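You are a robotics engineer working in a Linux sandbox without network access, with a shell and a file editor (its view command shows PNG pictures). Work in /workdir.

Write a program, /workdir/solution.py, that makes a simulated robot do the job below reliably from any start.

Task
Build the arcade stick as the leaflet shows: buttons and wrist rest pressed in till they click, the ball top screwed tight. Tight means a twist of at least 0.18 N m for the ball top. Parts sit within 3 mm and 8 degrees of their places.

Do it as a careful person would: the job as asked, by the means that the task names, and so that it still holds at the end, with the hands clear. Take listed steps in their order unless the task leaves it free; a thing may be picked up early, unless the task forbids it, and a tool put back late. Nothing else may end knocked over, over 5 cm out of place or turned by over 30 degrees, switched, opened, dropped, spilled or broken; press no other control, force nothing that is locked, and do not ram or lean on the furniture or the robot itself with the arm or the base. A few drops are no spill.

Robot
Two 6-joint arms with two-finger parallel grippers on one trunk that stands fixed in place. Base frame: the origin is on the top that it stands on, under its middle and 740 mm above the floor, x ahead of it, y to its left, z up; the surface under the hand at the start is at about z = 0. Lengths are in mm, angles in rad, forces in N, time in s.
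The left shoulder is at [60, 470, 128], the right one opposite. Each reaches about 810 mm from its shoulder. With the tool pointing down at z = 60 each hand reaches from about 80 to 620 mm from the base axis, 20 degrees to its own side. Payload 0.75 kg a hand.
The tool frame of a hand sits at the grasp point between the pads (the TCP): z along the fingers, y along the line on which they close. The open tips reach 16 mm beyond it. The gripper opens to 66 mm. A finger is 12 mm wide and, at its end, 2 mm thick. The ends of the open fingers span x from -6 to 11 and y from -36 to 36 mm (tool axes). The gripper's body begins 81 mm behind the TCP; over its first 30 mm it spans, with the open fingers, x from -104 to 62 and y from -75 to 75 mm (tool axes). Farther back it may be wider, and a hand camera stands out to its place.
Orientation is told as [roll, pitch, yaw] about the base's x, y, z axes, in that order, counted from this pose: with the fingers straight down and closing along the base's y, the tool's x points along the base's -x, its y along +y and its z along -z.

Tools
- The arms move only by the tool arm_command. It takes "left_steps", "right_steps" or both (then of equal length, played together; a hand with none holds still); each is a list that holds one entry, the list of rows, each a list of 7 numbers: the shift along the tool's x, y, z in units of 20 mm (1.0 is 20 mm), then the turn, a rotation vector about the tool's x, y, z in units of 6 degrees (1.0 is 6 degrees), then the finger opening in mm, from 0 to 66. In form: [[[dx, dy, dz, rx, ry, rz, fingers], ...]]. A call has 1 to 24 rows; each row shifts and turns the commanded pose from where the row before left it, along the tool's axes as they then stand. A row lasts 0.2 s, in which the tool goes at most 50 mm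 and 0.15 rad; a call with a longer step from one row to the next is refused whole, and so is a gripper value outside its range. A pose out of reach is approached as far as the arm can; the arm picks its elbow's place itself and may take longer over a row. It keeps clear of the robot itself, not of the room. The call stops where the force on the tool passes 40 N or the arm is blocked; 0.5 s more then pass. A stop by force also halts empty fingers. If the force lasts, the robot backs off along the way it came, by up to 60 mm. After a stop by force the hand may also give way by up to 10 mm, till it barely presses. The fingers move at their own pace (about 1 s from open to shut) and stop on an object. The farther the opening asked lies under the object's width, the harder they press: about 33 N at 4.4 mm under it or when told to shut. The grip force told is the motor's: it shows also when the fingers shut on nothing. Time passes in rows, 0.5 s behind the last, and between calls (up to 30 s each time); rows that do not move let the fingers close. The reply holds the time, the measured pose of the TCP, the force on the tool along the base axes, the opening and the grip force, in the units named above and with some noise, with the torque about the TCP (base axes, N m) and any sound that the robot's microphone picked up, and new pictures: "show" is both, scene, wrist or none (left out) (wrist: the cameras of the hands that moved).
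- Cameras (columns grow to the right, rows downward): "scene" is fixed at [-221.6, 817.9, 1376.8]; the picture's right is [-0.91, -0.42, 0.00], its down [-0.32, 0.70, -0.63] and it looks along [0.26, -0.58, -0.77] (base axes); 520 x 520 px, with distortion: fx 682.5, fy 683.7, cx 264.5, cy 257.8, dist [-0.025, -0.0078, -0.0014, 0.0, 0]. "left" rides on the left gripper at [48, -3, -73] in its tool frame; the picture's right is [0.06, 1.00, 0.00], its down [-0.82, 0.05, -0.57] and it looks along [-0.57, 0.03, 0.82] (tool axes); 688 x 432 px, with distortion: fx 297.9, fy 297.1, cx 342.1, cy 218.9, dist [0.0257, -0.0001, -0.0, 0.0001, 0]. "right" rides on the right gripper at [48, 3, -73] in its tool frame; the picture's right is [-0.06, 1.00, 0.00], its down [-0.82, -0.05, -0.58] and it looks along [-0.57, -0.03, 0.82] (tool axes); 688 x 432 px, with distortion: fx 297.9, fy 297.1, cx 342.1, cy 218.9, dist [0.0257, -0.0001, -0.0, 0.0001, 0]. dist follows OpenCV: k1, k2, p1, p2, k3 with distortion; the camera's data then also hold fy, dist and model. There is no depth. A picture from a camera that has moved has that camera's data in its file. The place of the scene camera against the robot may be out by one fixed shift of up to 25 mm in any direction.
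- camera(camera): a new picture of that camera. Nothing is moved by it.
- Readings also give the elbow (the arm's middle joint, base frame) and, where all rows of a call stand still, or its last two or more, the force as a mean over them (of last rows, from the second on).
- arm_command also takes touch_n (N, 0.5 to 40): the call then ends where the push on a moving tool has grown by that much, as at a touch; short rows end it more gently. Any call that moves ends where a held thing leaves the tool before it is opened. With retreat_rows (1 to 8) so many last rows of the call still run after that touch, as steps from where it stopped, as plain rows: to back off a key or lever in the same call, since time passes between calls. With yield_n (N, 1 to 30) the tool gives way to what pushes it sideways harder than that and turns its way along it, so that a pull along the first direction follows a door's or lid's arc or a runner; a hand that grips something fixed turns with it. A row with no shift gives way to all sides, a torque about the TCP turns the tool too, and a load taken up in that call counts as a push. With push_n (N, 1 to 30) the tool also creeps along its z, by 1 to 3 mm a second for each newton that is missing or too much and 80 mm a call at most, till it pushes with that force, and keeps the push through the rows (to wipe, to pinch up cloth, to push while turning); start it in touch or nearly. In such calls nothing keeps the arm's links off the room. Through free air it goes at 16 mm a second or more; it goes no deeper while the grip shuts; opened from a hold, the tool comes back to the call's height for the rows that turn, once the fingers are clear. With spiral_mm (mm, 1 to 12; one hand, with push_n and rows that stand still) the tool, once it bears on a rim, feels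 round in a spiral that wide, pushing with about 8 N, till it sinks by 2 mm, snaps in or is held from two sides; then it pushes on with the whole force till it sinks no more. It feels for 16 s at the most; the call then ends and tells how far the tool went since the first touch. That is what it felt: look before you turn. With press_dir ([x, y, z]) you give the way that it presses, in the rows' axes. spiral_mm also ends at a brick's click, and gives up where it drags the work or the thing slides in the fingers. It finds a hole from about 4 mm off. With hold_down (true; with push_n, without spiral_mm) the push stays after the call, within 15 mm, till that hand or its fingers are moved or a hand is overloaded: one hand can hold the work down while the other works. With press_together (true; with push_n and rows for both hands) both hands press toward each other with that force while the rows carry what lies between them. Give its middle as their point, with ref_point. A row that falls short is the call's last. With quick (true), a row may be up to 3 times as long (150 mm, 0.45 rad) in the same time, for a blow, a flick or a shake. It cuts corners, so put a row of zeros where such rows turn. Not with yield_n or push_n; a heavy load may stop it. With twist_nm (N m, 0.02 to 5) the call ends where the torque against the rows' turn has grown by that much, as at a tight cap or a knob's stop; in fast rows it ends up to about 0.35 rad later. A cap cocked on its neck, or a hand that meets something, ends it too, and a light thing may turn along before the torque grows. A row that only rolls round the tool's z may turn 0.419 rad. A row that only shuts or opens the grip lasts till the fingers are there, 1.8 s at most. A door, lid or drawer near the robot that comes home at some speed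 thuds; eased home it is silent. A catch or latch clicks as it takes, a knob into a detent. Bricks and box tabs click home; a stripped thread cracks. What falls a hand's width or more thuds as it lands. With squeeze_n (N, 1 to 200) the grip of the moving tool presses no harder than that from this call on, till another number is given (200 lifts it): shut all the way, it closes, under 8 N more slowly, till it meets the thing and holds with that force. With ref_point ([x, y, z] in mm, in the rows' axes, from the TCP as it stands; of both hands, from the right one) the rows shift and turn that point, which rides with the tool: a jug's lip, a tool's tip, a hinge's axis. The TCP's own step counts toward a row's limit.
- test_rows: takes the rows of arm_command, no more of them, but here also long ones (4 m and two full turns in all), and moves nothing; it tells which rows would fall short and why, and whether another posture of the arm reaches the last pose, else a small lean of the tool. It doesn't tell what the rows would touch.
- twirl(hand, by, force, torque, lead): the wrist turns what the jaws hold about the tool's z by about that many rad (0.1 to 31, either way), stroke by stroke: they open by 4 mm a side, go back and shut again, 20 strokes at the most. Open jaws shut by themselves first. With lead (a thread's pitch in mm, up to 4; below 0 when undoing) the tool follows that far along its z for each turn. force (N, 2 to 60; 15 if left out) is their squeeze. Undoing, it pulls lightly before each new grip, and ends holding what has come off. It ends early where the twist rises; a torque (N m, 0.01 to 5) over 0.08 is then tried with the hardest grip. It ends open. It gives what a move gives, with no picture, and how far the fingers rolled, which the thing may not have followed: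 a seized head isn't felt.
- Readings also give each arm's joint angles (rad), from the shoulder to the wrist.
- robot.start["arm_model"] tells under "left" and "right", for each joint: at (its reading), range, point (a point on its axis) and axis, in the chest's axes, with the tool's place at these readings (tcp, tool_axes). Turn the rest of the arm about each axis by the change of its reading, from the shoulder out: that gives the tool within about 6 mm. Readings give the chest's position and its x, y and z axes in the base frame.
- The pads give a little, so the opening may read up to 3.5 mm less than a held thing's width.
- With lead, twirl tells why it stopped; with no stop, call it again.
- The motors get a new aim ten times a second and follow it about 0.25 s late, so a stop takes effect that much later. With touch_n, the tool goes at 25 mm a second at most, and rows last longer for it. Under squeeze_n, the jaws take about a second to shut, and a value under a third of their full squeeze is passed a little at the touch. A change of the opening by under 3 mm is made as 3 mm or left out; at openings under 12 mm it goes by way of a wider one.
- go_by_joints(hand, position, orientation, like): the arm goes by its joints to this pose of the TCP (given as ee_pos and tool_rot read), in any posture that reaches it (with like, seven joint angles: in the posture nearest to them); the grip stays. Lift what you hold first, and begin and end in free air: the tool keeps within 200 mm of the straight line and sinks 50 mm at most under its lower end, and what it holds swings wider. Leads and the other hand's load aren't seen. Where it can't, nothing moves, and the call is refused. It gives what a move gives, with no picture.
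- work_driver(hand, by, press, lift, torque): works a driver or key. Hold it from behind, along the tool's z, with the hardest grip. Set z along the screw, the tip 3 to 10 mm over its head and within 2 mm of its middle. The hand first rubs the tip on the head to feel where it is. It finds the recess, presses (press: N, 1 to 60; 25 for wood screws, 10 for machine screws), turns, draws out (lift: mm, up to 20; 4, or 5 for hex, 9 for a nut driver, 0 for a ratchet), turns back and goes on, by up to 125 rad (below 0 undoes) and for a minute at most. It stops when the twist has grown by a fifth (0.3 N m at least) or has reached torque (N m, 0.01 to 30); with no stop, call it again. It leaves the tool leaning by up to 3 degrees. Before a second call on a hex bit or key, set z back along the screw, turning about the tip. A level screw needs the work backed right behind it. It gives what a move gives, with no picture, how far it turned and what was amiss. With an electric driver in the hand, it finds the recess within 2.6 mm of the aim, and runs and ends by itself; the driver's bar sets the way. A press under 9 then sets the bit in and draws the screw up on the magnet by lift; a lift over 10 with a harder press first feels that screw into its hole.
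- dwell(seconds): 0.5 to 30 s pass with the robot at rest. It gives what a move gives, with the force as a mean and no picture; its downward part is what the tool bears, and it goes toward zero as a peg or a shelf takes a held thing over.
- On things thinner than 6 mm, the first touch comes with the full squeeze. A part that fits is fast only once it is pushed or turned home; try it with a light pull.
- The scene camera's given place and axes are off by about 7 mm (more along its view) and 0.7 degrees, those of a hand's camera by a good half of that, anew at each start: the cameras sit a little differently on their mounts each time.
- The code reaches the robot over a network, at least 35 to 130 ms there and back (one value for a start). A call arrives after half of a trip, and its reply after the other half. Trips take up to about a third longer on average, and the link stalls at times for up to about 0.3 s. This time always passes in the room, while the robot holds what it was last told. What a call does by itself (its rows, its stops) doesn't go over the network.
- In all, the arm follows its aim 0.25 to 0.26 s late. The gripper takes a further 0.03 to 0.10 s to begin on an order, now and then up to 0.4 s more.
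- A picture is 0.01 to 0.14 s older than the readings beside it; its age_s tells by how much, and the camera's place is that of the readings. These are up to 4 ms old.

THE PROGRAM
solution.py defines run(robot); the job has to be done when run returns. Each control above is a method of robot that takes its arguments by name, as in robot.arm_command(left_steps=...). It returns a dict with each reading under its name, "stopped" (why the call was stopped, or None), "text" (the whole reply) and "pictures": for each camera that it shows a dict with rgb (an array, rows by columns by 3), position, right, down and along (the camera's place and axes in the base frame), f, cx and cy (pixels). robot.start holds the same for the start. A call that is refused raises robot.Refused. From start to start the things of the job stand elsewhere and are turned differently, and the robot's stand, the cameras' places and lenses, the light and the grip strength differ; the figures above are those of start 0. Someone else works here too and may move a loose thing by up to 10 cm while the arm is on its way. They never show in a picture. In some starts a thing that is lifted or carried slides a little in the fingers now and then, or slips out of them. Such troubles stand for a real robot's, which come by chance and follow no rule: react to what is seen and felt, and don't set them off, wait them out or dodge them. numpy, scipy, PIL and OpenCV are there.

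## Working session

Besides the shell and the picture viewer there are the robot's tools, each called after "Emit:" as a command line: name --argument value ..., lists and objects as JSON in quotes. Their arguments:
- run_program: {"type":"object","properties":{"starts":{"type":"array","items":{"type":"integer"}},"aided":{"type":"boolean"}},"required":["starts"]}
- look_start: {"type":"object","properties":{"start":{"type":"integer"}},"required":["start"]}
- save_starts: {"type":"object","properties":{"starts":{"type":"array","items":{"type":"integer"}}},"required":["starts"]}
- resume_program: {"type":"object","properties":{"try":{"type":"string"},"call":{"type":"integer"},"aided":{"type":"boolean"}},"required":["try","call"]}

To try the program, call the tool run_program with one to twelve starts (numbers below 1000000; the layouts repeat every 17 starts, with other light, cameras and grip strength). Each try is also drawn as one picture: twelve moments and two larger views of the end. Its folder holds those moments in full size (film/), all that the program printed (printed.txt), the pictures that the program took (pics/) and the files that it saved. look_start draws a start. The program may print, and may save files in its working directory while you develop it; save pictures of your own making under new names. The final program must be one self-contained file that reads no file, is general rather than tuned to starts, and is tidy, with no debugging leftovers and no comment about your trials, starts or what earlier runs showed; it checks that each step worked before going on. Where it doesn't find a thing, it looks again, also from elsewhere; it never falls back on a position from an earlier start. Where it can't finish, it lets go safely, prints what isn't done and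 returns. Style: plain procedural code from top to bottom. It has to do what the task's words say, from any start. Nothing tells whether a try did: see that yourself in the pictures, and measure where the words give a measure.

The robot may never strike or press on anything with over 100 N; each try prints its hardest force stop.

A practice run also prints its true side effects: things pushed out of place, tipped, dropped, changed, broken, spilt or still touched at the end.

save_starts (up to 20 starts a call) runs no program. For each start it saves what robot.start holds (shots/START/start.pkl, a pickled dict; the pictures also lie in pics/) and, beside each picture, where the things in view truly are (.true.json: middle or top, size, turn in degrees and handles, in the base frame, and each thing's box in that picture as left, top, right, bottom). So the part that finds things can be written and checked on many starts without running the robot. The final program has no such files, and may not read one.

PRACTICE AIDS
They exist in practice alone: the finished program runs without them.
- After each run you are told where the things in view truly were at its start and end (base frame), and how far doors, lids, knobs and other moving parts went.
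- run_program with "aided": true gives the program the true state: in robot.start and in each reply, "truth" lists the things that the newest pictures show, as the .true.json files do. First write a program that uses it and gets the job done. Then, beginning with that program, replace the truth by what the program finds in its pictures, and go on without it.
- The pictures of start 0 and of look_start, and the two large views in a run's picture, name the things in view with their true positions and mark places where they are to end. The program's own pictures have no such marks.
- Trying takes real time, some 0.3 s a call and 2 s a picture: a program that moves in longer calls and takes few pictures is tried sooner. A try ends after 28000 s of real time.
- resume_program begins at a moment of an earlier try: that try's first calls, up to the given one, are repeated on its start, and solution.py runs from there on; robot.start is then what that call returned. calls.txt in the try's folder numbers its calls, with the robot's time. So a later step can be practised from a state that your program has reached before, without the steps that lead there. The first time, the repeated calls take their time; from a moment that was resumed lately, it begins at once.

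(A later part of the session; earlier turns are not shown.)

```bash
cd /workdir; cat dev/src/70*.py dev/src/75*.py
```

```text
# ---------------------------------------------------------------- taking parts and setting them down

# For each kind: the point on its axis that is gripped, where that point lies in the tool frame,
# and how far the hand may lean when it builds the part in.
GRIPS = {
    "arcade button": (5.0, (3.0, 0, 10.5), 0.46),
    "menu button": (5.0, (3.0, 0, 10.5), 0.46),
    "wrist rest": (2.0, (3.0, 0, 11.5), 0.05),
    "sleeve": (7.0, (3.0, 0, 10.0), 0.2),
    "dust disc": (0.0, (3.0, 0, 11.5), 0.2),
    "ball top": (0.0, (0.0, 0, 7.0), 0.07),
}
YAWS = np.radians(np.arange(-180, 180, 15))
PITCHES = (0.0, -0.15, 0.15, -0.3, 0.3, -0.45, 0.45, -0.6, 0.6, -0.75, 0.75)
HOVER = 45.0
# The thin disc is gripped gently, all else with the full force.
SQUEEZE = {"dust disc": 12}
# What it costs to have room for only so many of the margins.
CRAMPED = (np.inf, 12, 6, 3, 1.5, 0.5, 0)


def is_endwise(kind, hold):
    """Whether a part is held by its ends."""
    return kind != "ball top" and abs(hold[1, 2]) > 0.7


def toward_hand(kind, frame, axes):
    """A part's pose, told end for end where it is the same both ways and its top points away from the hand."""
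    flip = kind in ("sleeve", "dust disc") and frame[:3, 2] @ axes[:, 2] > 0
    return frame @ np.diag([-1.0, 1, -1, 1]) if flip else frame


def grasp_pose(kind, frame, axes):
    """The tool's pose, with these axes, that grips a resting part."""
    along, point, _ = GRIPS[kind]
    along *= not is_endwise(kind, axes.T @ frame[:3, :3])
    tool = pose(carry(toward_hand(kind, frame, axes), along * UP) - axes @ point, axes)
    floor = carry(frame, CLOUDS[kind])[:, 2].min()
    if kind == "dust disc":
        floor = -np.inf if abs(floor - PEG_SHOULDER) < 4 or floor > CASE_TOP + 15 else floor - 1.3
    elif floor > CASE_TOP - 20:
        floor = max(floor, CASE_TOP)
    return shifted(tool, max(floor + 1.0 - carry(tool, [TIP_FRONT, TIP_REAR])[:, 2].min(), 0) * UP)


def breadth(kind, hold):
    """How wide a part is between the fingers."""
    return np.ptp(CLOUDS[kind] @ hold[1, :3])


def backed(tool, distance):
    return tool @ pose(-distance * UP)


def lean_of(hold):
    """The hand's pitch at which the part that it holds is upright."""
    return np.arctan2(hold[0, 2], -hold[2, 2])


def upright_axes(hold, yaw):
    """The tool's axes, at a yaw, at which the part that it holds is upright."""
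    return turn(yaw * UP) @ turn_onto(TOOL_DOWN @ hold[:3, 2], UP) @ TOOL_DOWN


def can_build(world, arm, kind, hold, allowance=0.0):
    """Whether a part can be built in as this hand holds it."""
    return arm is world["right"] and angle_between(hold[:3, 2], -UP) < GRIPS[kind][2] + allowance


def ease(arm, tool):
    """A cost for the wrist's turn from the middle of its range and for stretching; None out of reach."""
    joints = posture(arm, tool)
    return None if joints is None else 0.25 * joints[5] ** 2 + 3 * max(0.6 - joints[2], 0)


def plan_grasp(world, part):
    """The best grasp of a part: the arm, the tool's axes and the opening; None if there is none."""
    kind, frame, maps, best = part["kind"], part["frame"], map_heights(world, part), (np.inf, None)
    way = frame[:3, 0] if kind == "wrist rest" else frame[:3, 2]
    quarters = (0, 2) if kind in ("wrist rest", "ball top") else range(4)
    yaws = YAWS if np.hypot(*way[:2]) < 0.04 else np.arctan2(way[1], way[0]) + np.pi / 2 * np.array(quarters)
    for arm, yaw, pitch in product((world["right"], world["left"]), yaws, PITCHES[:3] if kind == "wrist rest" else PITCHES):
        axes = tool_axes(yaw, pitch)
        tool = grasp_pose(kind, frame, axes)
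        costs = [ease(arm, place) for place in (tool, backed(tool, HOVER))]
        if None in costs:
            continue
        hold = inverse(tool) @ toward_hand(kind, frame, axes)
        cost = max(costs) + 4 * abs(pitch) + 8 * sum(np.abs(tool - other).max() < 12 and angle_between(axes[:, 0], other[:3, 0]) < 0.6
                                                     for other in part["blocked"])
        if not can_build(world, arm, kind, hold):
            cost += 25 if is_endwise(kind, hold) else 5 + 8 * max(abs(lean_of(hold)) - 0.7, 0)
        for gap in (20, 14, 9):
            opening = breadth(kind, hold) + gap
            room = min(room_for(maps, carry(backed(tool, back), hand_points(wide)))
                       for back, wide in ((0, opening), (HOVER / 2, opening), (HOVER, OPEN)))
            if cost + 0.1 * (20 - gap) + CRAMPED[room] < best[0]:
                best = (cost + 0.1 * (20 - gap) + CRAMPED[room], (arm, axes, opening))
    return best[1]


def hand_view(view):
    """A view with its camera told in the tool frame."""
    return dict(view, camera=view["mount"], blocks=(), held=True)


def measure_hold(view, part):
    """Where a part sits in the fingers, from a view of that hand and where it sat before; None if it is not seen."""
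    kind, best = part["kind"], (0.45, None)
    slack = {"wrist rest": (5, 0.1, 0, 0, 0, 1), "ball top": (5, 0.5, 1, 0, 0, 0)}.get(kind, (5, 0.5, 2, 0, 4, 0))
    for shift in ((0, 0, 0), (0, 0, 4), (4, 0, 0), (-4, 0, 0))[:1 if kind == "wrist rest" else 4]:
        fitted, ((fit, shown),) = fit_part([hand_view(view)], part, shifted(part["hold"], shift), slack, (12, 8, 5, 3, 2))
        if fit / (shown + 3) > best[0] + 0.03:
            best = (fit / (shown + 3), fitted)
        if best[0] > 0.75:
            break
    return best[1]


def see_part(world, view, part):
    """A resting part's pose as a close view shows it, or None where it is not about where it was."""
    mark_blocks(world, [view])
    kind, frame = part["kind"], part["frame"]
    frame = pose(lying(kind, frame[:3, 3], floor_under(world, frame[:3, 3], part), frame[:3, 2])[:3, 3], frame[:3, :3])
    frame = fit_part([view], part, frame, (10, 10, 0, 0, 0, 10 * has_heading(kind, frame)), (24, 16, 10, 6))[0]
    mark, frame = judge([view], part, frame)
    return frame if mark > 0.55 else None


def look_closely(world, arm, part, axes):
    """A resting part's pose as the hand sees it from just above its grasp, or None."""
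    above = backed(grasp_pose(part["kind"], part["frame"], axes), HOVER)
    for aside in (40, 20, 0) if part["kind"] == "sleeve" else (0, 30):
        if travel(world, arm, above @ pose((aside, 0, 0))):
            view = look(arm)
            frame = see_part(world, view, part)
            if frame is not None:
                hole = find_hole(view, frame[:3, 3])[1] if part["kind"] == "ball top" else None
                return frame if hole is None else pose(frame[:3, 3], turn_onto(UP, -hole))
    return None


def still_holds(arm, part):
    """Whether a part is still between the fingers; if not, notes where it was lost."""
    if part["hold"] is not None and arm["width"] < 0.55 * breadth(part["kind"], part["hold"]):
        print(f"The {part['name']} slipped out of the fingers.")
        part["hold"], part["last seen"] = None, tool_pose(arm)[:3, 3] * (1, 1, 0)
    return part["hold"] is not None


def pick(world, arm, part, axes, opening):
    """Looks at a part from close by, takes it and lifts it; tells whether the hand has it."""
    kind, before, arm["grip"] = part["kind"], part["frame"], OPEN
    part["last seen"], part["frame"] = before[:3, 3], look_closely(world, arm, part, axes)
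    frame = part["frame"]
    if frame is None or np.linalg.norm((frame - before)[:3, 3]) > 9 or angle_between(frame[:3, 2], before[:3, 2]) > 0.35:
        return False
    if has_heading(kind, frame):
        axes = frame[:3, :3] @ before[:3, :3].T @ axes
    tool, arm["grip"] = grasp_pose(kind, frame, axes), opening
    if move(arm, backed(tool, HOVER - 5), 15) and move(arm, backed(tool, 7), 5, touch_n=12) and settle(arm, tool, 0.9, 4):
        set_grip(arm, 0, squeeze_n=SQUEEZE.get(kind, 200))
        hold = inverse(tool_pose(arm)) @ toward_hand(kind, frame, axes)
        if -6 < arm["width"] - breadth(kind, hold) < 2.5:
            part["hold"], part["frame"] = shifted(hold, (0, -hold[1, 3], 0)), None
            withdraw(arm, 30 * UP)
            return still_holds(arm, part)
        set_grip(arm, opening)
    part["blocked"].append(tool)
    withdraw(arm, HOVER * -axes[:, 2])
    return False


def fetch(world, part):
    """Takes a part with the hand that suits it; gives that arm, or None."""
    if part["frame"] is None:
        return None
    grasp = plan_grasp(world, part)
    if grasp is None:
        part["last seen"], part["frame"] = part["frame"][:3, 3], None
        return None
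    make_way(world, grasp[0])
    return grasp[0] if pick(world, grasp[0], part, *grasp[1:]) else None


def resting_axes(kind, hold, yaw):
    """The tool's axes, at a yaw, that stand a held part up, or else lay it as a step toward that."""
    lean, most = lean_of(hold), max(PITCHES)
    if is_endwise(kind, hold):
        return tool_axes(yaw)
    if abs(lean) < most and abs(hold[1, 2]) < 0.3:
        return upright_axes(hold, yaw)
    if kind != "ball top" and abs(lean) > most + 0.25:
        lean -= np.sign(lean) * np.pi / 2
    return tool_axes(yaw, np.clip(lean, -most, most))


def plan_setting(world, arm, part):
    """The tool's pose that rests its part on a free patch of the table within the right hand's reach."""
    kind, hold, maps, best = part["kind"], part["hold"], map_heights(world, part), (np.inf, None)
    free, clear_of_tall = (cv2.distanceTransform(np.uint8(maps[0] <= height), cv2.DIST_L2, 5) * MAP_CELL for height in (0, 30))
    cost = (np.linalg.norm(MAP_SPOTS - tool_pose(arm)[:3, 3], axis=2) / 100
            - np.minimum(free, 80) / 10 - np.minimum(clear_of_tall, 130) / 20)[::8, ::8].ravel()
    spots = MAP_SPOTS[::8, ::8].reshape(-1, 3)
    usable = (free[::8, ::8].ravel() > 22) & (spots[:, 0] > 130) & (spots[:, 1] > -440)
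    for one, reach in ((world["right"], 520), (arm, 560)):
        away = np.linalg.norm((spots - one["points"][1])[:, :2], axis=1)
        usable &= (away < reach) & (away > 230)
    for index in np.flatnonzero(usable)[np.argsort(cost[usable])][:80]:
        for yaw in YAWS[::2]:
            axes = resting_axes(kind, hold, yaw)
            frame = lying(kind, spots[index], 0.3, axes @ hold[:3, 2])
            tool = pose(frame[:3, 3] - axes @ hold[:3, 3], axes)
            tool = shifted(tool, max(0.5 - carry(tool, [TIP_FRONT, TIP_REAR])[:, 2].min(), 0) * UP)
            total = cost[index] + CRAMPED[room_for(maps, carry(tool, hand_points(arm["width"] + 20)))]
            if kind == "wrist rest":
                total += CRAMPED[room_for(maps, carry(tool @ hold, hull(kind)) + UP)]
            if total < best[0]:
                costs = [ease(arm, place) for place in (tool, shifted(tool, 30 * UP))]
                if None not in costs and total + max(costs) < best[0]:
                    best = (total + max(costs), tool)
    return best[1]


def set_down(world, arm, part):
    """Rests a held part on the table, as nearly upright as the hand can, and lets go."""
    kind, seen = part["kind"], measure_hold(look(arm), part)
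    part["hold"] = part["hold"] if seen is None else seen
    tool = plan_setting(world, arm, part)
    if tool is None or not travel(world, arm, shifted(tool, 25 * UP), part):
        return
    if move(arm, shifted(tool, 4 * UP), 5, touch_n=10):
        move(arm, tool, 2, False)
    if still_holds(arm, part):
        frame = tool_pose(arm) @ part["hold"]
        if kind != "ball top" and frame[2, 2] > 0.9:
            frame[:3, :3] = turn_onto(frame[:3, 2], UP) @ frame[:3, :3]
        part["frame"], part["hold"], part["blocked"] = frame, None, []
        set_grip(arm, arm["width"] + 5)
    set_grip(arm, arm["grip"] + 12)
    withdraw(arm, HOVER * -tool[:3, 2])


def put_away(world, arm, part):
    """Frees a hand of the part that it may still hold."""
    for _ in range(3):
        if still_holds(arm, part):
            set_down(world, arm, part)
    if part["hold"] is not None:
        raise Unfinished(f"the {part['name']} could not be set down")


# ---------------------------------------------------------------- the ball's hole

# Where the right hand holds the ball out, and how the left hand is turned to look at it.
SHOWING = pose((330, 0, 260), tool_axes(np.radians(60), -1.0))
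PEERING = tool_axes(np.radians(-120), -1.0)


def find_hole(view, centre):
    """How clearly a view shows the ball's hole, a dark spot with red all round it, and its direction or None."""
    red, green, _ = colours(view).transpose(2, 0, 1) + 6
    toward = turn_onto(UP, unit(view["camera"][:3, 3] - centre))
    grid = np.radians(np.array(list(product(np.arange(-66, 67, 1.5), repeat=2))))
    grid = grid[np.hypot(*grid.T) < np.radians(66)]
    frames = toward @ Rotation.from_rotvec(np.column_stack([grid, np.zeros(len(grid))])).as_matrix()

    def ring(image, radius):
        points = centre + np.einsum("nij,kj->nki", frames, radius * spokes(12) + 16.3 * UP)
        return sample(image, project(view, points).reshape(len(frames), -1, 2))

    dark = np.log(np.hstack([ring(red, 0.8), ring(red, 1.8)]).mean(axis=1))
    score = (np.log(np.sort(ring(red, 4.3))[:, 1]) - dark) * (np.sort(ring(red / green, 4.3))[:, 2] > 1.3)
    if score.max() < 0.25:
        return 0.0, None
    near = frames[:, :, 2] @ frames[score.argmax(), :, 2] > np.cos(0.2)
    weights = near * np.maximum(score - 0.5 * score.max(), 0)
    return score.max(), unit(weights @ frames[:, :, 2])


def inspect_ball(world, part):
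    """Shows the held ball to the left camera and notes which way its hole points; tells whether that was seen."""
    right, left, found = world["right"], world["left"], []
    left["grip"] = OPEN
    if not (travel(world, right, SHOWING, part) and still_holds(right, part)
            and travel(world, left, facing(left, SHOWING[:3, 3], PEERING, 185))):
        return False
    view = look(right)
    seen = measure_hold(view, part)
    part["hold"] = part["hold"] if seen is None else seen
    found.append(find_hole(hand_view(view), part["hold"][:3, 3]))
    for roll in (0.0, 2.0, -2.0):
        if move(right, SHOWING @ pose(axes=turn(roll * UP))) and still_holds(right, part):
            view = look(left)
            ball, ((fit, _),) = fit_part([view], part, tool_pose(right) @ part["hold"], (15, 15, 15, 0, 0, 0), (28, 18, 10, 6, 3, 2))
            score, hole = find_hole(view, ball[:3, 3])
            if fit > 15 and hole is not None:
                found.append((score, tool_pose(right)[:3, :3].T @ hole))
    make_way(world, right)
    if not still_holds(right, part):
        return False
    best = max(found, key=lambda entry: entry[0])[1]
    # An unseen hole may lie under a finger.
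    hole = unit(np.array([0.0, 1.0, -0.3])) if best is None else unit(
        sum(score * way for score, way in found if way is not None and angle_between(way, best) < 0.2))
    part["hold"][:3, :3] = turn_onto(UP, -hole)
    return best is not None
```

```bash
cd /workdir; cat dev/src/80*.py dev/src/85*.py dev/src/90*.py; cat dev/h_rec.py dev/build.sh dev/ed.py dev/lib.py
```

```text
# ---------------------------------------------------------------- building

# For each kind: how far above its seat it first meets the case or the lever, and where it is let go.
HEIGHTS = {"arcade button": (16.2, 10.0), "menu button": (16.2, 10.0), "wrist rest": (4.0, 0.5),
           "sleeve": (37.0, 4.0), "dust disc": (37.0, 8.0), "ball top": (10.0, 0.0)}
CLICKING = ("arcade button", "menu button", "wrist rest")
CLOSED_TIPS = np.array([3.3, 0.0, 15.8])


def see_case(world, view, parts):
    """The case's pose as a close view shows it, or None where it is not about where it was."""
    case, edges, share = fit_case(view, world["case"], (12, 8, 5, 3, 2, 2), parts)
    near = np.linalg.norm(carry(case, BOX_CORNERS) - carry(world["case"], BOX_CORNERS), axis=1).max() < 9
    return case if near and share > 0.58 and len(edges[0]) > 40 else None


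def release_room(maps, part, tool):
    """How high over its seat a part is let go, so that the fingers clear its neighbours, and their room there."""
    kind, lowest = part["kind"], HEIGHTS[part["kind"]][1]
    for height in (lowest, lowest + 1.5, lowest + 3) if kind in GROOVES else (lowest,):
        room = room_for(maps, carry(shifted(tool, height * UP), hand_points(breadth(kind, part["hold"]) + 8)))
        if room > 0:
            break
    return height, room


def seat_options(world, part):
    """The poses of the right hand that would hold a part in its seat, the best first."""
    arm, kind, hold, maps, options = world["right"], part["kind"], part["hold"], map_heights(world, part), []
    (entry, lowest), yaws, view = HEIGHTS[kind], YAWS, make_view(arm, arm["lens"])
    clear = clear_of_fingers(view) & ~cover(view, [(kind, view["tool"] @ hold)])
    points, _, names = case_edges()
    points = points[~np.isin(names, [other["edges"] for other in world["parts"] if other["built"]])]
    if kind == "wrist rest":
        yaws = yaw_of(world["case"]) - yaw_of(pose(axes=upright_axes(hold, 0.0)) @ hold) + np.array([0, np.pi])
    for yaw in yaws:
        axes = upright_axes(hold, yaw)
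        tool = pose(carry(world["case"], part["seat"]) - axes @ hold[:3, 3], axes)
        (release, room), cost = release_room(maps, part, tool), ease(arm, shifted(tool, (entry + 25) * UP))
        if room > 0 and cost is not None:
            shown = inside(clear, project(view, carry(world["case"], points), shifted(tool, (entry + 15) * UP) @ arm["mount"]))
            options.append((cost + release - lowest + CRAMPED[min(room + 2, 6)] - min(shown.sum(), 180) / 45, tool))
    return [tool for _, tool in sorted(options, key=lambda option: option[0])]


def line_up(world, part):
    """Carries a part over its seat and looks at both; gives the tool's pose that seats it, or None."""
    arm, kind, unseen = world["right"], part["kind"], 0
    for attempt in range(4):
        options = seat_options(world, part)
        if not options:
            return None
        tool = options[min(2 * attempt, len(options) - 1)]
        arrived = travel(world, arm, shifted(tool, (HEIGHTS[kind][0] + 15 + 25 * unseen) * UP), part)
        if not still_holds(arm, part):
            return None
        if not arrived:
            continue
        view = look(arm)
        hold = measure_hold(view, part)
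        if hold is None:
            return None
        part["hold"], case = hold, see_case(world, view, world["parts"])
        if not can_build(world, arm, kind, hold, 0.06):
            return None
        if case is not None:
            axes = turn_onto(tool[:3, :3] @ hold[:3, 2], UP) @ tool[:3, :3]
            if kind == "wrist rest":
                axes = turn(UP * wrapped(2 * (yaw_of(case) - yaw_of(pose(axes=axes) @ hold))) / 2) @ axes
            return pose(carry(case, part["seat"]) - axes @ hold[:3, 3], axes)
        unseen += 1
        if unseen == 2:
            world["case lost"] = True
            return None
    return None


def lower(arm, tool, first, last):
    """Lowers the hand from one height over a pose to another; tells whether nothing held it up."""
    for height in np.linspace(first, last, int(np.ceil((first - last) / 2.5)) + 1):
        goal = shifted(tool, height * UP)
        if not move(arm, goal, 3) or tool_pose(arm)[2, 3] - goal[2, 3] > (1.5 if arm["force"][2] > 4.5 else 3.5):
            return False
    return True


def push_along(arm, steps, **options):
    """Keeps the hand pushing while it takes these steps along its x and y."""
    send(arm, [[x / 20, y / 20, 0.0, 0.0, 0.0, 0.0, arm["grip"]] for x, y in steps], **options)
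    arm["aim"], arm["adrift"] = arm["joints"].copy(), True


def feel_for_seat(arm):
    """Lets the hand feel round for the seat of a part that bears on a rim."""
    push_along(arm, [(0, 0)] * 2, push_n=8, spiral_mm=4)


def slide_in(arm):
    """Works the free end of the wrist rest into the recess, then slides it along until the other end follows."""
    wiggle = [(0, 1.5), (0, 1.5), (0, -2), (0, -2), (0, -2), (0, 1.5), (0, 1.5)]
    push_along(arm, [(0, 0)] * 3 + wiggle + [(-2, 0)] * 6 + wiggle + [(0, 0)], push_n=5)


def insert(world, part, tool):
    """Lowers a lined-up part into its seat and lets go; tells whether it went in."""
    arm, entry = world["right"], HEIGHTS[part["kind"]][0]
    release = release_room(map_heights(world, part), part, tool)[0]
    start = tool @ pose((4, 0, 0)) if part is world["rest"] else tool
    move(arm, shifted(start, (entry + 12) * UP), 15)
    settle(arm, shifted(start, (entry + 4) * UP), 0.3)
    down = lower(arm, start, entry + 1.5, release)
    if part is world["rest"]:
        slide_in(arm)
    elif not down and still_holds(arm, part):
        feel_for_seat(arm)
    if not still_holds(arm, part) or tool_pose(arm)[2, 3] - tool[2, 3] > release + 2.2:
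        withdraw(arm, (entry + 15) * UP)
        return False
    set_grip(arm, arm["width"] + 9)
    part["hold"] = None
    withdraw(arm, (tool[2, 3] + entry + 30 - tool_pose(arm)[2, 3]) * UP)
    return True


def is_seated(world, view, part):
    """Whether a view shows a part in its seat."""
    case = see_case(world, view, [dict(other, built=True) if other is part else other for other in world["parts"]])
    if case is None:
        return False
    world["case close by"], seat, view["blocks"] = case, case @ pose(part["seat"]), ()
    frame, ((fit, shown),) = fit_part([view], part, seat, (3, 3, 1, 0, 0, 0), (6, 4, 2.5))
    return fit > 0.5 * shown > 5 and np.linalg.norm((frame - seat)[:3, 3]) < 3


def in_own_seat(world, part):
    return np.linalg.norm(part["frame"][:3, 3] - carry(world["case"], part["seat"])) < 5 and part["frame"][2, 2] > 0.9


def clicked(arm):
    return any("snap" in sound or "click" in sound for sound in arm["heard"])


def press(world, part):
    """Presses the part below the hand home with the closed fingers; tells whether it clicked."""
    arm = world["right"]
    spot = carry(world["case close by"], part["seat"] + CLOUDS[part["kind"]][:, 2].max() * UP)
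    axes = tool_pose(arm)[:3, :3]
    tool = pose(spot - axes @ CLOSED_TIPS, axes)
    set_grip(arm, 0)
    if move(arm, shifted(tool, 12 * UP), 10) and settle(arm, shifted(tool, 4 * UP), 0.8, 4):
        for depth in np.arange(0, 20, 1.6):
            if clicked(arm) or not move(arm, shifted(tool, -depth * UP), 2, False) or arm["force"][2] > 35:
                break
    withdraw(arm, 35 * UP)
    return clicked(arm)


def make_fast(world, part):
    """Makes sure that a part lies in its seat and presses it home if it clicks in; tells whether it is built in."""
    arm, kind = world["right"], part["kind"]
    seat = carry(world["case"], part["seat"])
    make_way(world, arm)
    set_grip(arm, OPEN)
    places = [pose(seat + 65 * UP - 30 * axes[:, 0] * back, axes) for back in (0, -1) for axes in map(tool_axes, YAWS[::3])]
    places = sorted((place for place in places if ease(arm, place) is not None), key=lambda place: ease(arm, place))
    over_it, presses = np.linalg.norm(tool_pose(arm)[:3, 3] - seat) < 90, 0
    for place in [None] * int(over_it) + places[:5:2]:
        if (place is None or travel(world, arm, place)) and is_seated(world, look(arm), part):
            if kind not in CLICKING or clicked(arm) or press(world, part):
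                return True
            presses, arm["grip"] = presses + 1, OPEN
            if presses == 2:
                part["frame"] = world["case"] @ pose(part["seat"] + UP)
                return False
    part["frame"], part["last seen"] = None, seat
    return False


# ---------------------------------------------------------------- screwing the ball on

# The wrist's angle at the start of a stroke, the stroke, the thread's pitch and the least turn that takes the ball home.
STROKE_START, STROKE, THREAD_PITCH, THREAD_LENGTH = -2.6, 4.7, 1.0, 28.0
# The twist beyond the wrist's friction to which the ball is turned, in N m: half as much again as tight.
TIGHT = 0.27
# How the ball is held once it is on its thread.
CENTRED = pose((0, 0, 6), TOOL_DOWN)


def twist(arm, hold, angle, **options):
    """Turns the hand clockwise about the ball's axis, along the thread if it grips; tells whether nothing stopped it."""
    ball, sink = forward(arm, arm["aim"])[0] @ hold, THREAD_PITCH / (2 * np.pi) * (arm["grip"] == 0)
    frames = [ball @ pose(-share * sink * UP, turn(-share * UP)) @ inverse(hold)
              for share in np.linspace(0, angle, int(abs(angle) / (0.25 if hold is CENTRED else 0.14)) + 2)]
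    arm["aim"] = solve_joints(arm, frames[-1], arm["aim"] + angle * np.eye(6)[5])
    return send(arm, rows_along(frames, arm["grip"]) + still_rows(arm, 1), **options)


def set_on_stud(arm, tool):
    """Feels the stud's top with the ball's underside, then sets the hole on it; tells whether the ball sank on."""
    entry, beside = HEIGHTS["ball top"][0], tool @ pose((0, 3, 0))
    move(arm, shifted(beside, (entry + 12) * UP))
    settle(arm, shifted(beside, (entry + 5) * UP), 0.6)
    if lower(arm, beside, entry + 2.5, entry - 7.5):
        return False
    sunk = tool_pose(arm)[2, 3] - 2.5
    move(arm, shifted(beside, (entry + 6) * UP), 3, False)
    settle(arm, shifted(tool, (entry + 4) * UP), 0.3)
    if lower(arm, tool, entry + 1.5, 0.0):
        return False
    if tool_pose(arm)[2, 3] > sunk:
        feel_for_seat(arm)
    return tool_pose(arm)[2, 3] < sunk


def tighten(arm, hold, friction):
    """Turns on in small steps; tells whether the twist has shown the ball to be tight twice running."""
    shown = 0
    for _ in range(14):
        twist(arm, hold, 0.05)
        shown = (shown + 1) * (arm["twist"] - friction > TIGHT)
        if shown == 2:
            return True
    return False


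def screw_on(world, part, tool):
    """Screws a lined-up ball on, stroke by stroke, and lets go; tells whether it is tight."""
    arm, hold = world["right"], part["hold"]
    tool = tool @ hold @ pose(axes=turn((posture(arm, tool)[5] - STROKE_START) * UP)) @ inverse(hold)
    if not (set_on_stud(arm, tool) and still_holds(arm, part)):
        withdraw(arm, 25 * UP)
        return False
    axes = turn_onto(tool[:3, 2], -UP) @ tool[:3, :3]
    tool = pose((*(tool @ hold)[:2, 3], (tool_pose(arm) @ hold)[2, 3] + CENTRED[2, 3]), axes)
    part["hold"], frictions, turned, tight = None, [0.05], 0.0, False
    while not tight and turned < 2 * THREAD_LENGTH and arm["width"] > 25:
        before = arm["joints"][5]
        if twist(arm, hold, STROKE, twist_nm=0.12):
            frictions.append(arm["twist"])
        else:
            tight = tighten(arm, hold, max(np.median(frictions), 0.05))
        turned += arm["joints"][5] - before
        set_grip(arm, 46)
        if not tight:
            twist(arm, CENTRED, STROKE_START - arm["joints"][5])
            goal = shifted(tool, -THREAD_PITCH * turned / (2 * np.pi) * UP)
            if arm["adrift"]:
                withdraw(arm, 25 * UP)
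            if hold is not CENTRED or np.linalg.norm((tool_pose(arm) - goal)[:3, 3] * (1, 1, 0.4)) > 1.8:
                settle(arm, goal, 0.6, 8)
            hold = CENTRED
            set_grip(arm, 0)
    set_grip(arm, OPEN)
    withdraw(arm, 35 * UP)
    return tight and turned > THREAD_LENGTH


# ---------------------------------------------------------------- the job

def install(world, part):
    """Puts the part that the right hand holds in its seat; tells whether that worked."""
    if part["kind"] == "ball top" and not inspect_ball(world, part):
        return False
    tool = line_up(world, part)
    if tool is None:
        return False
    return screw_on(world, part, tool) if part["kind"] == "ball top" else insert(world, part, tool)


def build_in(world, part):
    """Takes a part, by way of the table where it must change hands or be righted, and builds it in."""
    world["right"]["heard"].clear()
    for _ in range(14):
        if world["case lost"]:
            find_case_again(world)
        if part["frame"] is None:
            search(world, part)
            if in_own_seat(world, part) and make_fast(world, part):
                return
        on_top = [other for other in world["parts"] if part is world["rest"] and other is not part
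                  and other["frame"] is not None and 0 < floor_under(world, other["frame"][:3, 3], other) < PEG_SHOULDER]
        taken = on_top[0] if on_top else part
        arm = fetch(world, taken)
        if arm is None:
            continue
        if taken is part and can_build(world, arm, part["kind"], part["hold"]) and install(world, part):
            if make_fast(world, part):
                return
        put_away(world, arm, taken)
    raise Unfinished(f"the {part['name']} could not be built in")


def look_round(world):
    """Calibrates the arms and maps the table."""
    views, world["case"] = survey(world["right"], world["left"])
    world["clutter"], wall = map_clutter(views, world["case"])
    world["right"]["elbow limit"] = wall - 90
    world["board"] = find_board(views)
    find_parts(world, views, world["parts"])


def let_go(arm):
    """Opens a hand, low over whatever is under it if it still holds a part, and parks it."""
    if arm["grip"] == 0 and arm["width"] > 5:
        move(arm, shifted(tool_pose(arm), (17 - tool_pose(arm)[2, 3]) * UP), 5, touch_n=8)
    set_grip(arm, OPEN)
    withdraw(arm, 30 * UP)
    park(arm)


def run(robot):
    parts = list_parts()
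    world = {"right": make_arm(robot, "right"), "left": make_arm(robot, "left"), "case lost": False, "parts": parts,
             "rest": next(part for part in parts if part["kind"] == "wrist rest")}
    try:
        look_round(world)
        for part in parts:
            build_in(world, part)
            part["built"], part["frame"] = True, None
    except (Unfinished, robot.Refused) as trouble:
        print(f"Stopped: {trouble}. Not built in: {', '.join(part['name'] for part in parts if not part['built'])}.")
    else:
        print("The arcade stick is built.")
    for arm in (world["right"], world["left"]):
        let_go(arm)


# ---- dev recorder
import pickle,time,traceback,os
np.set_printoptions(precision=1,suppress=True,linewidth=200)
REC=[]; G={'calls':0}
def look(arm):
    reply = arm["robot"].camera(camera=arm["name"])
    v=make_view(arm, reply["pictures"][arm["name"]])
    v['truth']=reply.get('truth'); v['n']=len(REC); v['call']=G['calls']
    v['offsets']=arm['offsets'].copy(); v['by']=traceback.extract_stack()[-2].name
    if 'W' in G:
        v['case']=G['W']['case']; v['parts']=[{k:(x.copy() if hasattr(x,'copy') else x) for k,x in p.items()} for p in G['W']['parts']]
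    REC.append(v); return v
def strip_arm(a): return {k:v for k,v in a.items() if k not in('robot','reply')}
def dump(robot,**more):
    A={}
    for v in REC: A.setdefault(v['arm']['name'],strip_arm(v['arm']))
    pickle.dump(dict(start=robot.start,views=[dict(v,arm=A[v['arm']['name']],layers={}) for v in REC],arms=A,**more),open('log.pkl','wb'))
def say(*a): print(*a,flush=True)
def miss(arm,goal):
    t=tool_pose(arm); return np.r_[t[:3,3]-goal[:3,3],np.degrees(turn_vector(t[:3,:3]@goal[:3,:3].T))]
def told(arm,n=260):
    r=arm['reply']; return f"F{arm['force']} w{arm['width']} "+' '.join(l for l in r['text'].split('\n') if not any(k in l for k in('_ee_pos','_tool_rot','_wrist_force','_ft_torque','_width','_gripper_force','joint angles','_elbow','chest','time_s','truth','mean force','joints allow')))[:n]
def tr(arm,name):
    return [(t['centre'],t['tilt'],t['yaw']) for t in look(arm)['truth'] or [] if name in t['name']]
class Counted:
    def __init__(s,r): s.r=r; s.start=r.start; s.Refused=r.Refused
    def __getattr__(s,k):
        def call(**kw):
            G['calls']+=1
            if G['calls']-G.get('since',0)>G.get('limit',330): raise KeyError('too many calls')
            r=getattr(s.r,k)(**kw); G['t']=r.get('time_s',G.get('t',0))
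            for l in [l for l in r.get('text','').splitlines() if l.startswith('heard') or 'approached as far' in l]+([r['stopped']] if r.get('stopped') else []): say('   !',G['calls'],k,l[:150])
            return r
        return call
def brief(x):
    if isinstance(x,np.ndarray) and x.shape==(4,4): return f"{x[:3,3]}z{np.round(x[:3,2],2).tolist()}"
    if isinstance(x,dict): return x.get('name','')
    if isinstance(x,tuple): return ' '.join(brief(y) for y in x)
    if isinstance(x,np.ndarray) and x.shape==(3,3): return str(np.degrees(Rotation.from_matrix(x@TOOL_DOWN).as_euler('xyz')).round())
    if isinstance(x,float): return f'{x:.2f}'
    return str(x)
def trace(name,show=None):
    f=globals()[name]
    def g(*a,**k):
        r=f(*a,**k); s=brief(r) if show is None else show(r,*a)
        if s is not None: say(f" {G['calls']}/v{len(REC)-1} {name}",s)
        return r
    globals()[name]=g
for n in('plan_grasp','look_closely','measure_hold','insert','is_seated','find_case_again','plan_setting','find_hole','follow_case','make_fast','screw_on','set_on_stud'): trace(n)
trace('search',lambda r,W,p:brief(p['frame']))
trace('pick',lambda r,W,a,p,*_:f"{r} w{a['width']} {brief(p['hold'])}")
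trace('inspect_ball',lambda r,W,p:f"{r} {brief(p['hold'])}")
trace('slide_in',lambda r,a:f"{tool_pose(a)[:3,3]} {told(a,500)}")
trace('see_case',lambda r,W,v,*_:'None' if r is None else f"{(r-W['case'])[:3,3]} {np.degrees(turn_vector(r[:3,:3]@W['case'][:3,:3].T))}")
trace('lower',lambda r,a,t,*_:f"{r} {miss(a,t)} F{a['force']}")
trace('feel_for_seat',lambda r,a:f"{tool_pose(a)[:3,3]} {told(a,500)}")
trace('press',lambda r,W,*_:f"{r}")
trace('travel',lambda r,W,a,g,*_:None if r else f"FAILED {a['name']} {brief(g)}")
trace('twist',lambda r,a,h,ang:f"{r} {ang:.2f} q6 {a['joints'][5]:.2f} T {a['twist']:.2f} w{a['width']} {tool_pose(a)[:3,3]} F{a['force']}")
MOVES=[]
_send=send
def send(arm,rows,**o):
    q=arm['joints'].copy(); aim=arm['aim'].copy(); ad=arm['adrift']; ok=_send(arm,rows,**o)
    MOVES.append(dict(arm=arm['name'],q0=q,aim=aim,q1=arm['joints'].copy(),o=o,n=len(rows),ok=ok,adrift=ad,call=G['calls'],F=arm['force'],goal=G.pop('goal',None),by=[f.name for f in traceback.extract_stack()[-4:-1]],lead=arm['lead'].copy()))
    return ok
_aim_for=aim_for
def aim_for(arm,goal,*a): G['goal']=goal; return _aim_for(arm,goal,*a)
def save_state(W,name):
    pickle.dump((dict(W,right=strip_arm(W['right']),left=strip_arm(W['left'])),G['calls']),open(name+'.pkl','wb'))
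_build_in=build_in
def build_in(W,p):
    G['W']=W; G['since']=G['calls']; i=[q is p for q in W['parts']].index(True); save_state(W,f'state{i}')
    say(f"== {i} {p['name']} call {G['calls']} t{G.get('t',0):.0f} {brief(p['frame'])}"); _build_in(W,p)
def load_state(robot,path):
    W,G['calls']=pickle.load(open(path,'rb')); G['since']=G['calls']
    for n in('right','left'): W[n]['robot']=robot; W[n]['reply']=robot.start
    G['W']=W; return W
_run=run
def run(robot):
    robot=Counted(robot); t0=time.time()
    try: (globals().get('experiment') or _run)(robot)
    finally:
        say('end',G['calls'],G.get('t'),round(time.time()-t0)); W=G.get('W',{}); dump(robot,moves=MOVES,case=W.get('case'),clutter=W.get('clutter'),board=W.get('board'))
#!/bin/bash
cd /workdir; cat dev/src/*.py "$@" > solution.py; python3 -m py_compile solution.py && rm -rf __pycache__
def sub(f,a,b,n=1):
    f='/workdir/dev/src/'+f if '/' not in f else f
    s=open(f).read(); assert s.count(a)==n,(f,a,s.count(a))
    open(f,'w').write(s.replace(a,b))
def fn(f,name,new):
    """replace a top-level function"""
    import re
    f='/workdir/dev/src/'+f; s=open(f).read(); i=s.index('\ndef '+name+'(')+1
    m=re.search(r'\n\n\n(?=\S)|\n*\Z',s[i:]); j=i+m.start()
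    if new: s=s[:i]+new.strip('\n')+s[j:]
    else: s=s[:i]+s[j:].lstrip('\n')
    open(f,'w').write(s)
import glob,pickle,json,sys,os,time
exec(''.join(open(f).read() for f in sorted(glob.glob('/workdir/dev/src/*.py'))))
np.set_printoptions(precision=1,suppress=True,linewidth=200)
def load(run):
    L=pickle.load(open(glob.glob(f'/workdir/runs/{run}')[0]+'/log.pkl','rb'))
    for v in L['views']: v['layers']={}
    return L
def save(name,img): cv2.imwrite(name,cv2.cvtColor(np.clip(img,0,255).astype(np.uint8),cv2.COLOR_RGB2BGR))
def truth_of(n):
    s=pickle.load(open(f'/workdir/shots/{n%17}/start.pkl','rb')); return s
def crop_fit(v,part,frame,size=200,half=None,search=2):
    c=project(v,frame[:3,3])[0]; pts,nr=outline(v,part['kind'],frame); px=project(v,carry(frame,pts))
    half=half or max(14,np.abs(px-c).max()*1.35); k=size/2/half
    M=np.array([[k,0,size/2-k*c[0]],[0,k,size/2-k*c[1]]]); im=cv2.warpAffine(v['picture']['rgb'],M,(size,size),flags=cv2.INTER_CUBIC)
    (p,f,n),sh=match_outline(v,part,frame,search)
    for q in px: cv2.circle(im,tuple(np.round(M@[*q,1]).astype(int).tolist()),1,(255,255,255),-1)
    for q in f: cv2.circle(im,tuple(np.round(M@[*q,1]).astype(int).tolist()),1,(255,0,255),-1)
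    return im
def grid(ims,cols):
    ims=list(ims)+[ims[0]*0]*(-len(ims)%cols); return np.vstack([np.hstack(ims[i:i+cols]) for i in range(0,len(ims),cols)])
def moves(L,a,b):
    for m in L['moves']:
        if a<=m['call']<=b:
            arm=L['arms'][m['arm']]; t=forward(arm,m['q1']+arm['offsets'])[0]; s=''
            if m['goal'] is not None: g=forward(arm,m['goal']+arm['offsets'])[0]; s=f"miss{(t-g)[:3,3]} dq{(m['q1']-m['goal'])*1000} mv{((m['q1']-m['q0'])*1000).round()}"
            print(m['call'],m['arm'][0],'/'.join(m['by'][-3:]),m['ok'],'A'*m['adrift'],t[:3,3],'F',m['F'],s)
```

```bash
cd /workdir; cat runs/028_start8/printed.txt | cut -c1-220 | head -230
```

```text
== 0 white menu button call 39 t63 [340.6  99.2  12.6]z[0.0, 0.0, 1.0]
 39/v16 plan_grasp right [  0. -17.  60.] 47.00
 41/v17 look_closely [341.4 100.6  12.3]z[0.0, 0.0, 1.0]
 44/v17 pick False w47.1 None
 44/v17 plan_grasp right [  0. -26. 105.] 46.96
 46/v18 look_closely [341.1 101.4  11.7]z[0.0, 0.0, 1.0]
 51/v18 pick True w25.5 [ 5.8  0.  14.8]z[-0.44, -0.0, -0.9]
 54/v19 measure_hold [ 4.7 -0.  14.8]z[-0.44, -0.0, -0.9]
 54/v19 see_case [-0.2  0.   0.3] [0.2 0.2 0.1]
 62/v19 lower True [ 0.9  0.8 10.6  0.2 -0.1  0.1] F[1.8 2.1 2.5]
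 64/v19 insert True
 66/v20 see_case [ 0.   0.2 -0.1] [0.1 0.3 0.1]
 66/v20 is_seated True
   ! 73 arm_command heard: snap
 74/v20 press True
 74/v20 make_fast True
== 1 green menu button call 74 t130 [455.6  26.7  12.7]z[0.0, 0.0, 1.0]
 74/v20 plan_grasp right [  0. -17.  60.] 47.00
 76/v21 look_closely [455.7  27.3  12.2]z[0.0, 0.0, 1.0]
 79/v21 pick False w47.1 None
 79/v21 plan_grasp right [ -0. -26.  15.] 46.96
 81/v22 look_closely [455.7  27.4  12.3]z[0.0, 0.0, 1.0]
 86/v22 pick True w25.5 [ 6.3  0.  15.5]z[-0.44, 0.01, -0.9]
 90/v23 measure_hold [ 3.5  0.  17. ]z[-0.45, 0.01, -0.89]
 90/v23 see_case [-0.  -0.3  0.1] [0.2 0.3 0.2]
 98/v23 lower True [ 1.6  1.1 10.6  0.2 -0.3 -0.3] F[3.4 2.9 3.7]
 100/v23 insert True
 102/v24 see_case [-0.2 -0.2  0.2] [0.1 0.1 0.1]
 102/v24 is_seated True
   ! 110 arm_command heard: snap
 111/v24 press True
 111/v24 make_fast True
== 2 blue arcade button call 111 t182 [113.  -27.1  11.7]z[0.0, 0.0, 1.0]
 111/v24 plan_grasp right [ 0.  9. 15.] 52.95
 113/v25 look_closely [112.3 -27.6  12.8]z[0.0, 0.0, 1.0]
 118/v25 pick True w31.5 [ 2.5  0.  13.8]z[0.15, 0.0, -0.99]
 122/v26 measure_hold [ 2.3 -0.  13.8]z[0.15, 0.0, -0.99]
 122/v26 see_case [-0.1 -0.1  0.5] [0.2 0.2 0.1]
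 135/v26 lower True [ 0.3  0.6 10.2  0.2  0.  -0.2] F[0.7 0.2 1.6]
 137/v26 insert True
 139/v27 see_case [-0.2 -0.1  0.2] [ 0.2  0.3 -0.1]
 139/v27 is_seated True
   ! 147 arm_command heard: snap
 148/v27 press True
 148/v27 make_fast True
== 3 yellow arcade button call 148 t229 [299.3  41.6  13.4]z[0.0, 0.0, 1.0]
 148/v27 plan_grasp right [  0.   0. 150.] 53.00
 150/v28 look_closely [300.6  41.5  13.2]z[0.0, 0.0, 1.0]
 155/v28 pick True w31.5 [ 2.8  0.  14.8]z[0.0, -0.0, -1.0]
 159/v29 measure_hold [ 2.1 -0.1 15.5]z[-0.0, -0.0, -1.0]
 159/v29 see_case [-0.  -0.1  0.7] [0.1 0.2 0.1]
 172/v29 lower True [-0.7 -0.3  8.2 -0.2  0.2  0.3] F[-1.2 -1.1  0.2]
 174/v29 insert True
 176/v30 see_case [0.  0.1 0.6] [0.1 0.1 0. ]
 176/v30 is_seated True
   ! 183 arm_command heard: snap
 184/v30 press True
 184/v30 make_fast True
== 4 red arcade button call 184 t277 [217.8  43.7  12.7]z[0.0, 0.0, 1.0]
 184/v30 plan_grasp right [ 0.  0. 45.] 52.95
 186/v31 look_closely [217.4  43.9  12.9]z[0.0, 0.0, 1.0]
 191/v31 pick True w31.5 [ 2.8  0.  14. ]z[-0.0, 0.0, -1.0]
 195/v32 measure_hold [ 1.7 -0.  14.6]z[-0.0, 0.0, -1.0]
 195/v32 see_case [ 0.2 -0.1  0.5] [0.  0.1 0.1]
 208/v32 lower True [-0.2 -0.4  9.5  0.   0.2 -0.1] F[1.  1.4 1.7]
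 210/v32 insert True
 212/v33 see_case [-0.1 -0.   0.5] [0.1 0.2 0.1]
 212/v33 is_seated True
   ! 219 arm_command heard: snap
 220/v33 press True
 220/v33 make_fast True
== 5 red arcade button call 220 t328 [151.2  39.   13.8]z[0.0, 0.0, 1.0]
 220/v33 plan_grasp right [ 0.  0. 90.] 53.00
 222/v34 look_closely [150.8  39.4  13.1]z[0.0, 0.0, 1.0]
 227/v34 pick True w31.7 [ 3.1  0.  14.5]z[-0.0, 0.0, -1.0]
 231/v35 measure_hold [ 2.1 -0.  14.7]z[0.0, 0.0, -1.0]
 231/v35 see_case [-0.1  0.2  0.5] [0.1 0.3 0.1]
 240/v35 lower True [ 0.5  0.5 10.7  0.3 -0.2 -0.1] F[0.  1.1 1.7]
 242/v35 insert True
 244/v36 see_case [-0.2 -0.   0.5] [-0.   0.3  0.1]
 244/v36 is_seated True
   ! 251 arm_command heard: snap
 252/v36 press True
 252/v36 make_fast True
== 6 blue arcade button call 252 t372 [130.4 152.7  13.4]z[0.0, 0.0, 1.0]
 252/v36 plan_grasp right [  0. -17.  90.] 53.00
 254/v37 look_closely [130.  152.6  13. ]z[0.0, 0.0, 1.0]
 260/v37 pick True w31.7 [ 5.3  0.  15. ]z[-0.3, 0.0, -0.95]
 264/v38 measure_hold [ 3.7  0.1 15.8]z[-0.31, 0.0, -0.95]
 264/v38 see_case [-0.3 -0.1  0.6] [0.  0.2 0.1]
 277/v38 lower True [-1.   0.3  9.2 -0.1  0.2 -0.1] F[-1.1  1.3  2. ]
 279/v38 insert True
 281/v39 see_case [-0.3 -0.2  0.4] [0.1 0.2 0.1]
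 281/v39 is_seated True
   ! 287 arm_command heard: snap
 288/v39 press True
 288/v39 make_fast True
== 7 yellow arcade button call 288 t421 [574.1  96.4  12.6]z[0.0, 0.0, 1.0]
 288/v39 plan_grasp left [  0. -34. -45.] 52.95
 292/v40 look_closely [574.9 101.5  11.3]z[0.0, 0.0, 1.0]
 299/v40 pick True w31.5 [ 4.6  0.  13.8]z[-0.56, -0.0, -0.83]
 300/v41 measure_hold [ 3.2 -0.  17. ]z[-0.56, -0.0, -0.83]
 300/v41 plan_setting [206.6  30.   28.4]z[0.28, -0.49, -0.83]
 306/v41 plan_grasp right [ 0.  0. 75.] 53.00
 309/v42 look_closely [208.3  25.1  13.1]z[-0.0, -0.0, 1.0]
 314/v42 pick True w31.5 [ 3.7  0.  14.5]z[-0.0, 0.0, -1.0]
 318/v43 measure_hold [ 1.5 -0.  15.7]z[0.01, 0.0, -1.0]
 318/v43 see_case [-0.2 -0.4  0.3] [0.2 0.1 0.2]
 331/v43 lower True [ 0.1  0.6 10.7  0.1 -0.3  0.1] F[2.8 4.1 3.5]
 333/v43 insert True
 335/v44 see_case [-0.2 -0.3  0.2] [0.2 0.1 0.1]
 335/v44 is_seated True
   ! 341 arm_command heard: snap
 342/v44 press True
 342/v44 make_fast True
== 8 wrist rest call 342 t504 [ 464.1 -158.     8. ]z[0.0, 0.0, 1.0]
 342/v44 plan_grasp right [ 0.  0. 92.] 38.00
 345/v45 look_closely [ 463.9 -157.9    8. ]z[0.0, 0.0, 1.0]
 352/v45 pick True w26.8 [ 4.1  0.  12.5]z[-0.0, -0.0, -1.0]
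 356/v46 measure_hold [ 3.9  0.  12.5]z[-0.0, -0.0, -1.0]
 356/v46 see_case None
 360/v47 measure_hold [ 3.7  0.  12.5]z[-0.0, -0.0, -1.0]
 360/v47 see_case [-0.1 -0.  -0.3] [0.1 0.3 0.1]
 369/v47 lower False [ 0.3  0.2  2.6  0.2 -0.2 -0. ] F[ 0.  -1.  11.9]
 370/v47 slide_in [ 289.3 -227.    67.7] F[6.9 3.6 6.1] w27.8 
 373/v47 insert True
 375/v48 see_case [-0.3 -0.1 -0. ] [-0.   0.3 -0.1]
 375/v48 is_seated True
   ! 386 arm_command heard: snap
 387/v48 press True
 387/v48 make_fast True
== 9 sleeve call 387 t569 None
 407/v57 follow_case True
 427/v65 follow_case False
 449/v75 follow_case True
 449/v75 search [ 436.4 -205.4    6.2]z[1.0, 0.02, 0.0]
 449/v75 plan_grasp right [   0.  -17. -179.] 33.00
 449/v75 travel FAILED right [ 495.  -204.4   49.4]z[-0.3, -0.0, -0.96]
 456/v77 look_closely None
 456/v77 pick False w66.0 None
 461/v79 follow_case False
 461/v79 search [ 436.3 -205.4    6.2]z[1.0, 0.03, 0.0]
 461/v79 plan_grasp right [   0.  -26. -178.] 33.00
 461/v79 travel FAILED right [ 500.5 -203.5   41.6]z[-0.43, -0.01, -0.9]
 461/v79 travel FAILED right [ 482.5 -204.    50.3]z[-0.43, -0.01, -0.9]
 464/v80 look_closely None
 464/v80 pick False w66.0 None
 469/v82 follow_case False
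 469/v82 search [ 436.4 -205.7    6.3]z[1.0, 0.03, 0.0]
 469/v82 plan_grasp right [   0.  -17. -178.] 33.00
 469/v82 travel FAILED right [ 495.  -204.    49.4]z[-0.3, -0.01, -0.96]
 476/v84 look_closely None
 476/v84 pick False w66.0 None
 481/v86 follow_case False
 481/v86 search [ 436.5 -205.5    6.3]z[1.0, 0.04, 0.0]
 481/v86 plan_grasp right [   0.  -17. -178.] 33.00
 481/v86 travel FAILED right [ 495.  -203.1   49.4]z[-0.3, -0.01, -0.96]
 488/v88 look_closely None
 488/v88 pick False w66.0 None
 493/v90 follow_case False
 493/v90 search [ 436.1 -205.4    6.3]z[1.0, 0.03, 0.0]
 493/v90 plan_grasp right [   0.  -26. -179.] 33.00
 493/v90 travel FAILED right [ 500.3 -203.7   41.7]z[-0.43, -0.01, -0.9]
 493/v90 travel FAILED right [ 482.3 -204.2   50.4]z[-0.43, -0.01, -0.9]
 496/v91 look_closely None
 496/v91 pick False w66.0 None
 501/v93 follow_case False
 501/v93 search [ 436.4 -205.6    6.2]z[1.0, 0.03, 0.0]
 501/v93 plan_grasp right [   0.  -17. -178.] 33.00
 501/v93 travel FAILED right [ 495.  -204.    49.4]z[-0.3, -0.01, -0.96]
 508/v95 look_closely None
 508/v95 pick False w66.0 None
 513/v97 follow_case False
 513/v97 search [ 436.4 -205.6    6.3]z[1.0, 0.04, 0.0]
 513/v97 plan_grasp right [   0.  -17. -178.] 33.00
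 513/v97 travel FAILED right [ 495.  -203.5   49.4]z[-0.3, -0.01, -0.96]
 520/v99 look_closely None
 520/v99 pick False w66.0 None
 524/v101 follow_case False
 524/v101 search [ 436.4 -205.5    6.3]z[1.0, 0.03, 0.0]
 524/v101 plan_grasp right [   0.  -17. -178.] 33.00
 524/v101 travel FAILED right [ 495.  -203.9   49.4]z[-0.3, -0.01, -0.96]
 531/v103 look_closely None
 531/v103 pick False w66.0 None
 536/v105 follow_case False
 536/v105 search [ 436.4 -205.7    6.3]z[1.0, 0.03, 0.0]
 536/v105 plan_grasp right [   0.  -26. -178.] 33.00
 536/v105 travel FAILED right [ 500.6 -204.    41.7]z[-0.43, -0.01, -0.9]
 536/v105 travel FAILED right [ 482.6 -204.5   50.4]z[-0.43, -0.01, -0.9]
 539/v106 look_closely None
 539/v106 pick False w66.0 None
 544/v108 follow_case False
 544/v108 search [ 436.5 -205.4    6.3]z[1.0, 0.02, 0.0]
 544/v108 plan_grasp right [   0.  -17. -179.] 33.00
 544/v108 travel FAILED right [ 495.1 -204.3   49.4]z[-0.3, -0.01, -0.96]
 551/v110 look_closely None
 551/v110 pick False w66.0 None
 556/v112 follow_case False
 556/v112 search [ 436.3 -205.6    6.3]z[1.0, 0.04, 0.0]
 556/v112 plan_grasp right [   0.  -17. -178.] 33.00
 556/v112 travel FAILED right [ 494.8 -203.3   49.4]z[-0.3, -0.01, -0.96]
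 563/v114 look_closely None
 563/v114 pick False w66.0 None
 567/v116 follow_case False
 567/v116 search [ 436.6 -205.5    6.2]z[1.0, 0.02, 0.0]
 567/v116 plan_grasp right [   0.  -17. -179.] 33.00
 567/v116 travel FAILED right [ 495.2 -204.3   49.4]z[-0.3, -0.01, -0.96]
 574/v118 look_closely None
 574/v118 pick False w66.0 None
 579/v120 follow_case False
 579/v120 search [ 436.4 -205.8    6.3]z[1.0, 0.03, 0.0]
 579/v120 plan_grasp right [   0.  -26. -178.] 33.00
 579/v120 travel FAILED right [ 500.6 -204.    41.7]z[-0.43, -0.01, -0.9]
 579/v120 travel FAILED right [ 482.6 -204.5   50.4]z[-0.43, -0.01, -0.9]
 582/v121 look_closely None
 582/v121 pick False w66.0 None
 587/v123 follow_case False
 587/v123 search [ 436.5 -205.8    6.4]z[1.0, 0.03, 0.0]
 587/v123 plan_grasp right [   0.  -17. -178.] 33.00
 587/v123 travel FAILED right [ 495.  -204.3   49.6]z[-0.3, -0.01, -0.96]
 594/v125 look_closely None
 594/v125 pick False w66.0 None
Stopped: the sleeve could not be built in. Not built in: sleeve, dust disc, ball top.
end 601 939.0 401
```

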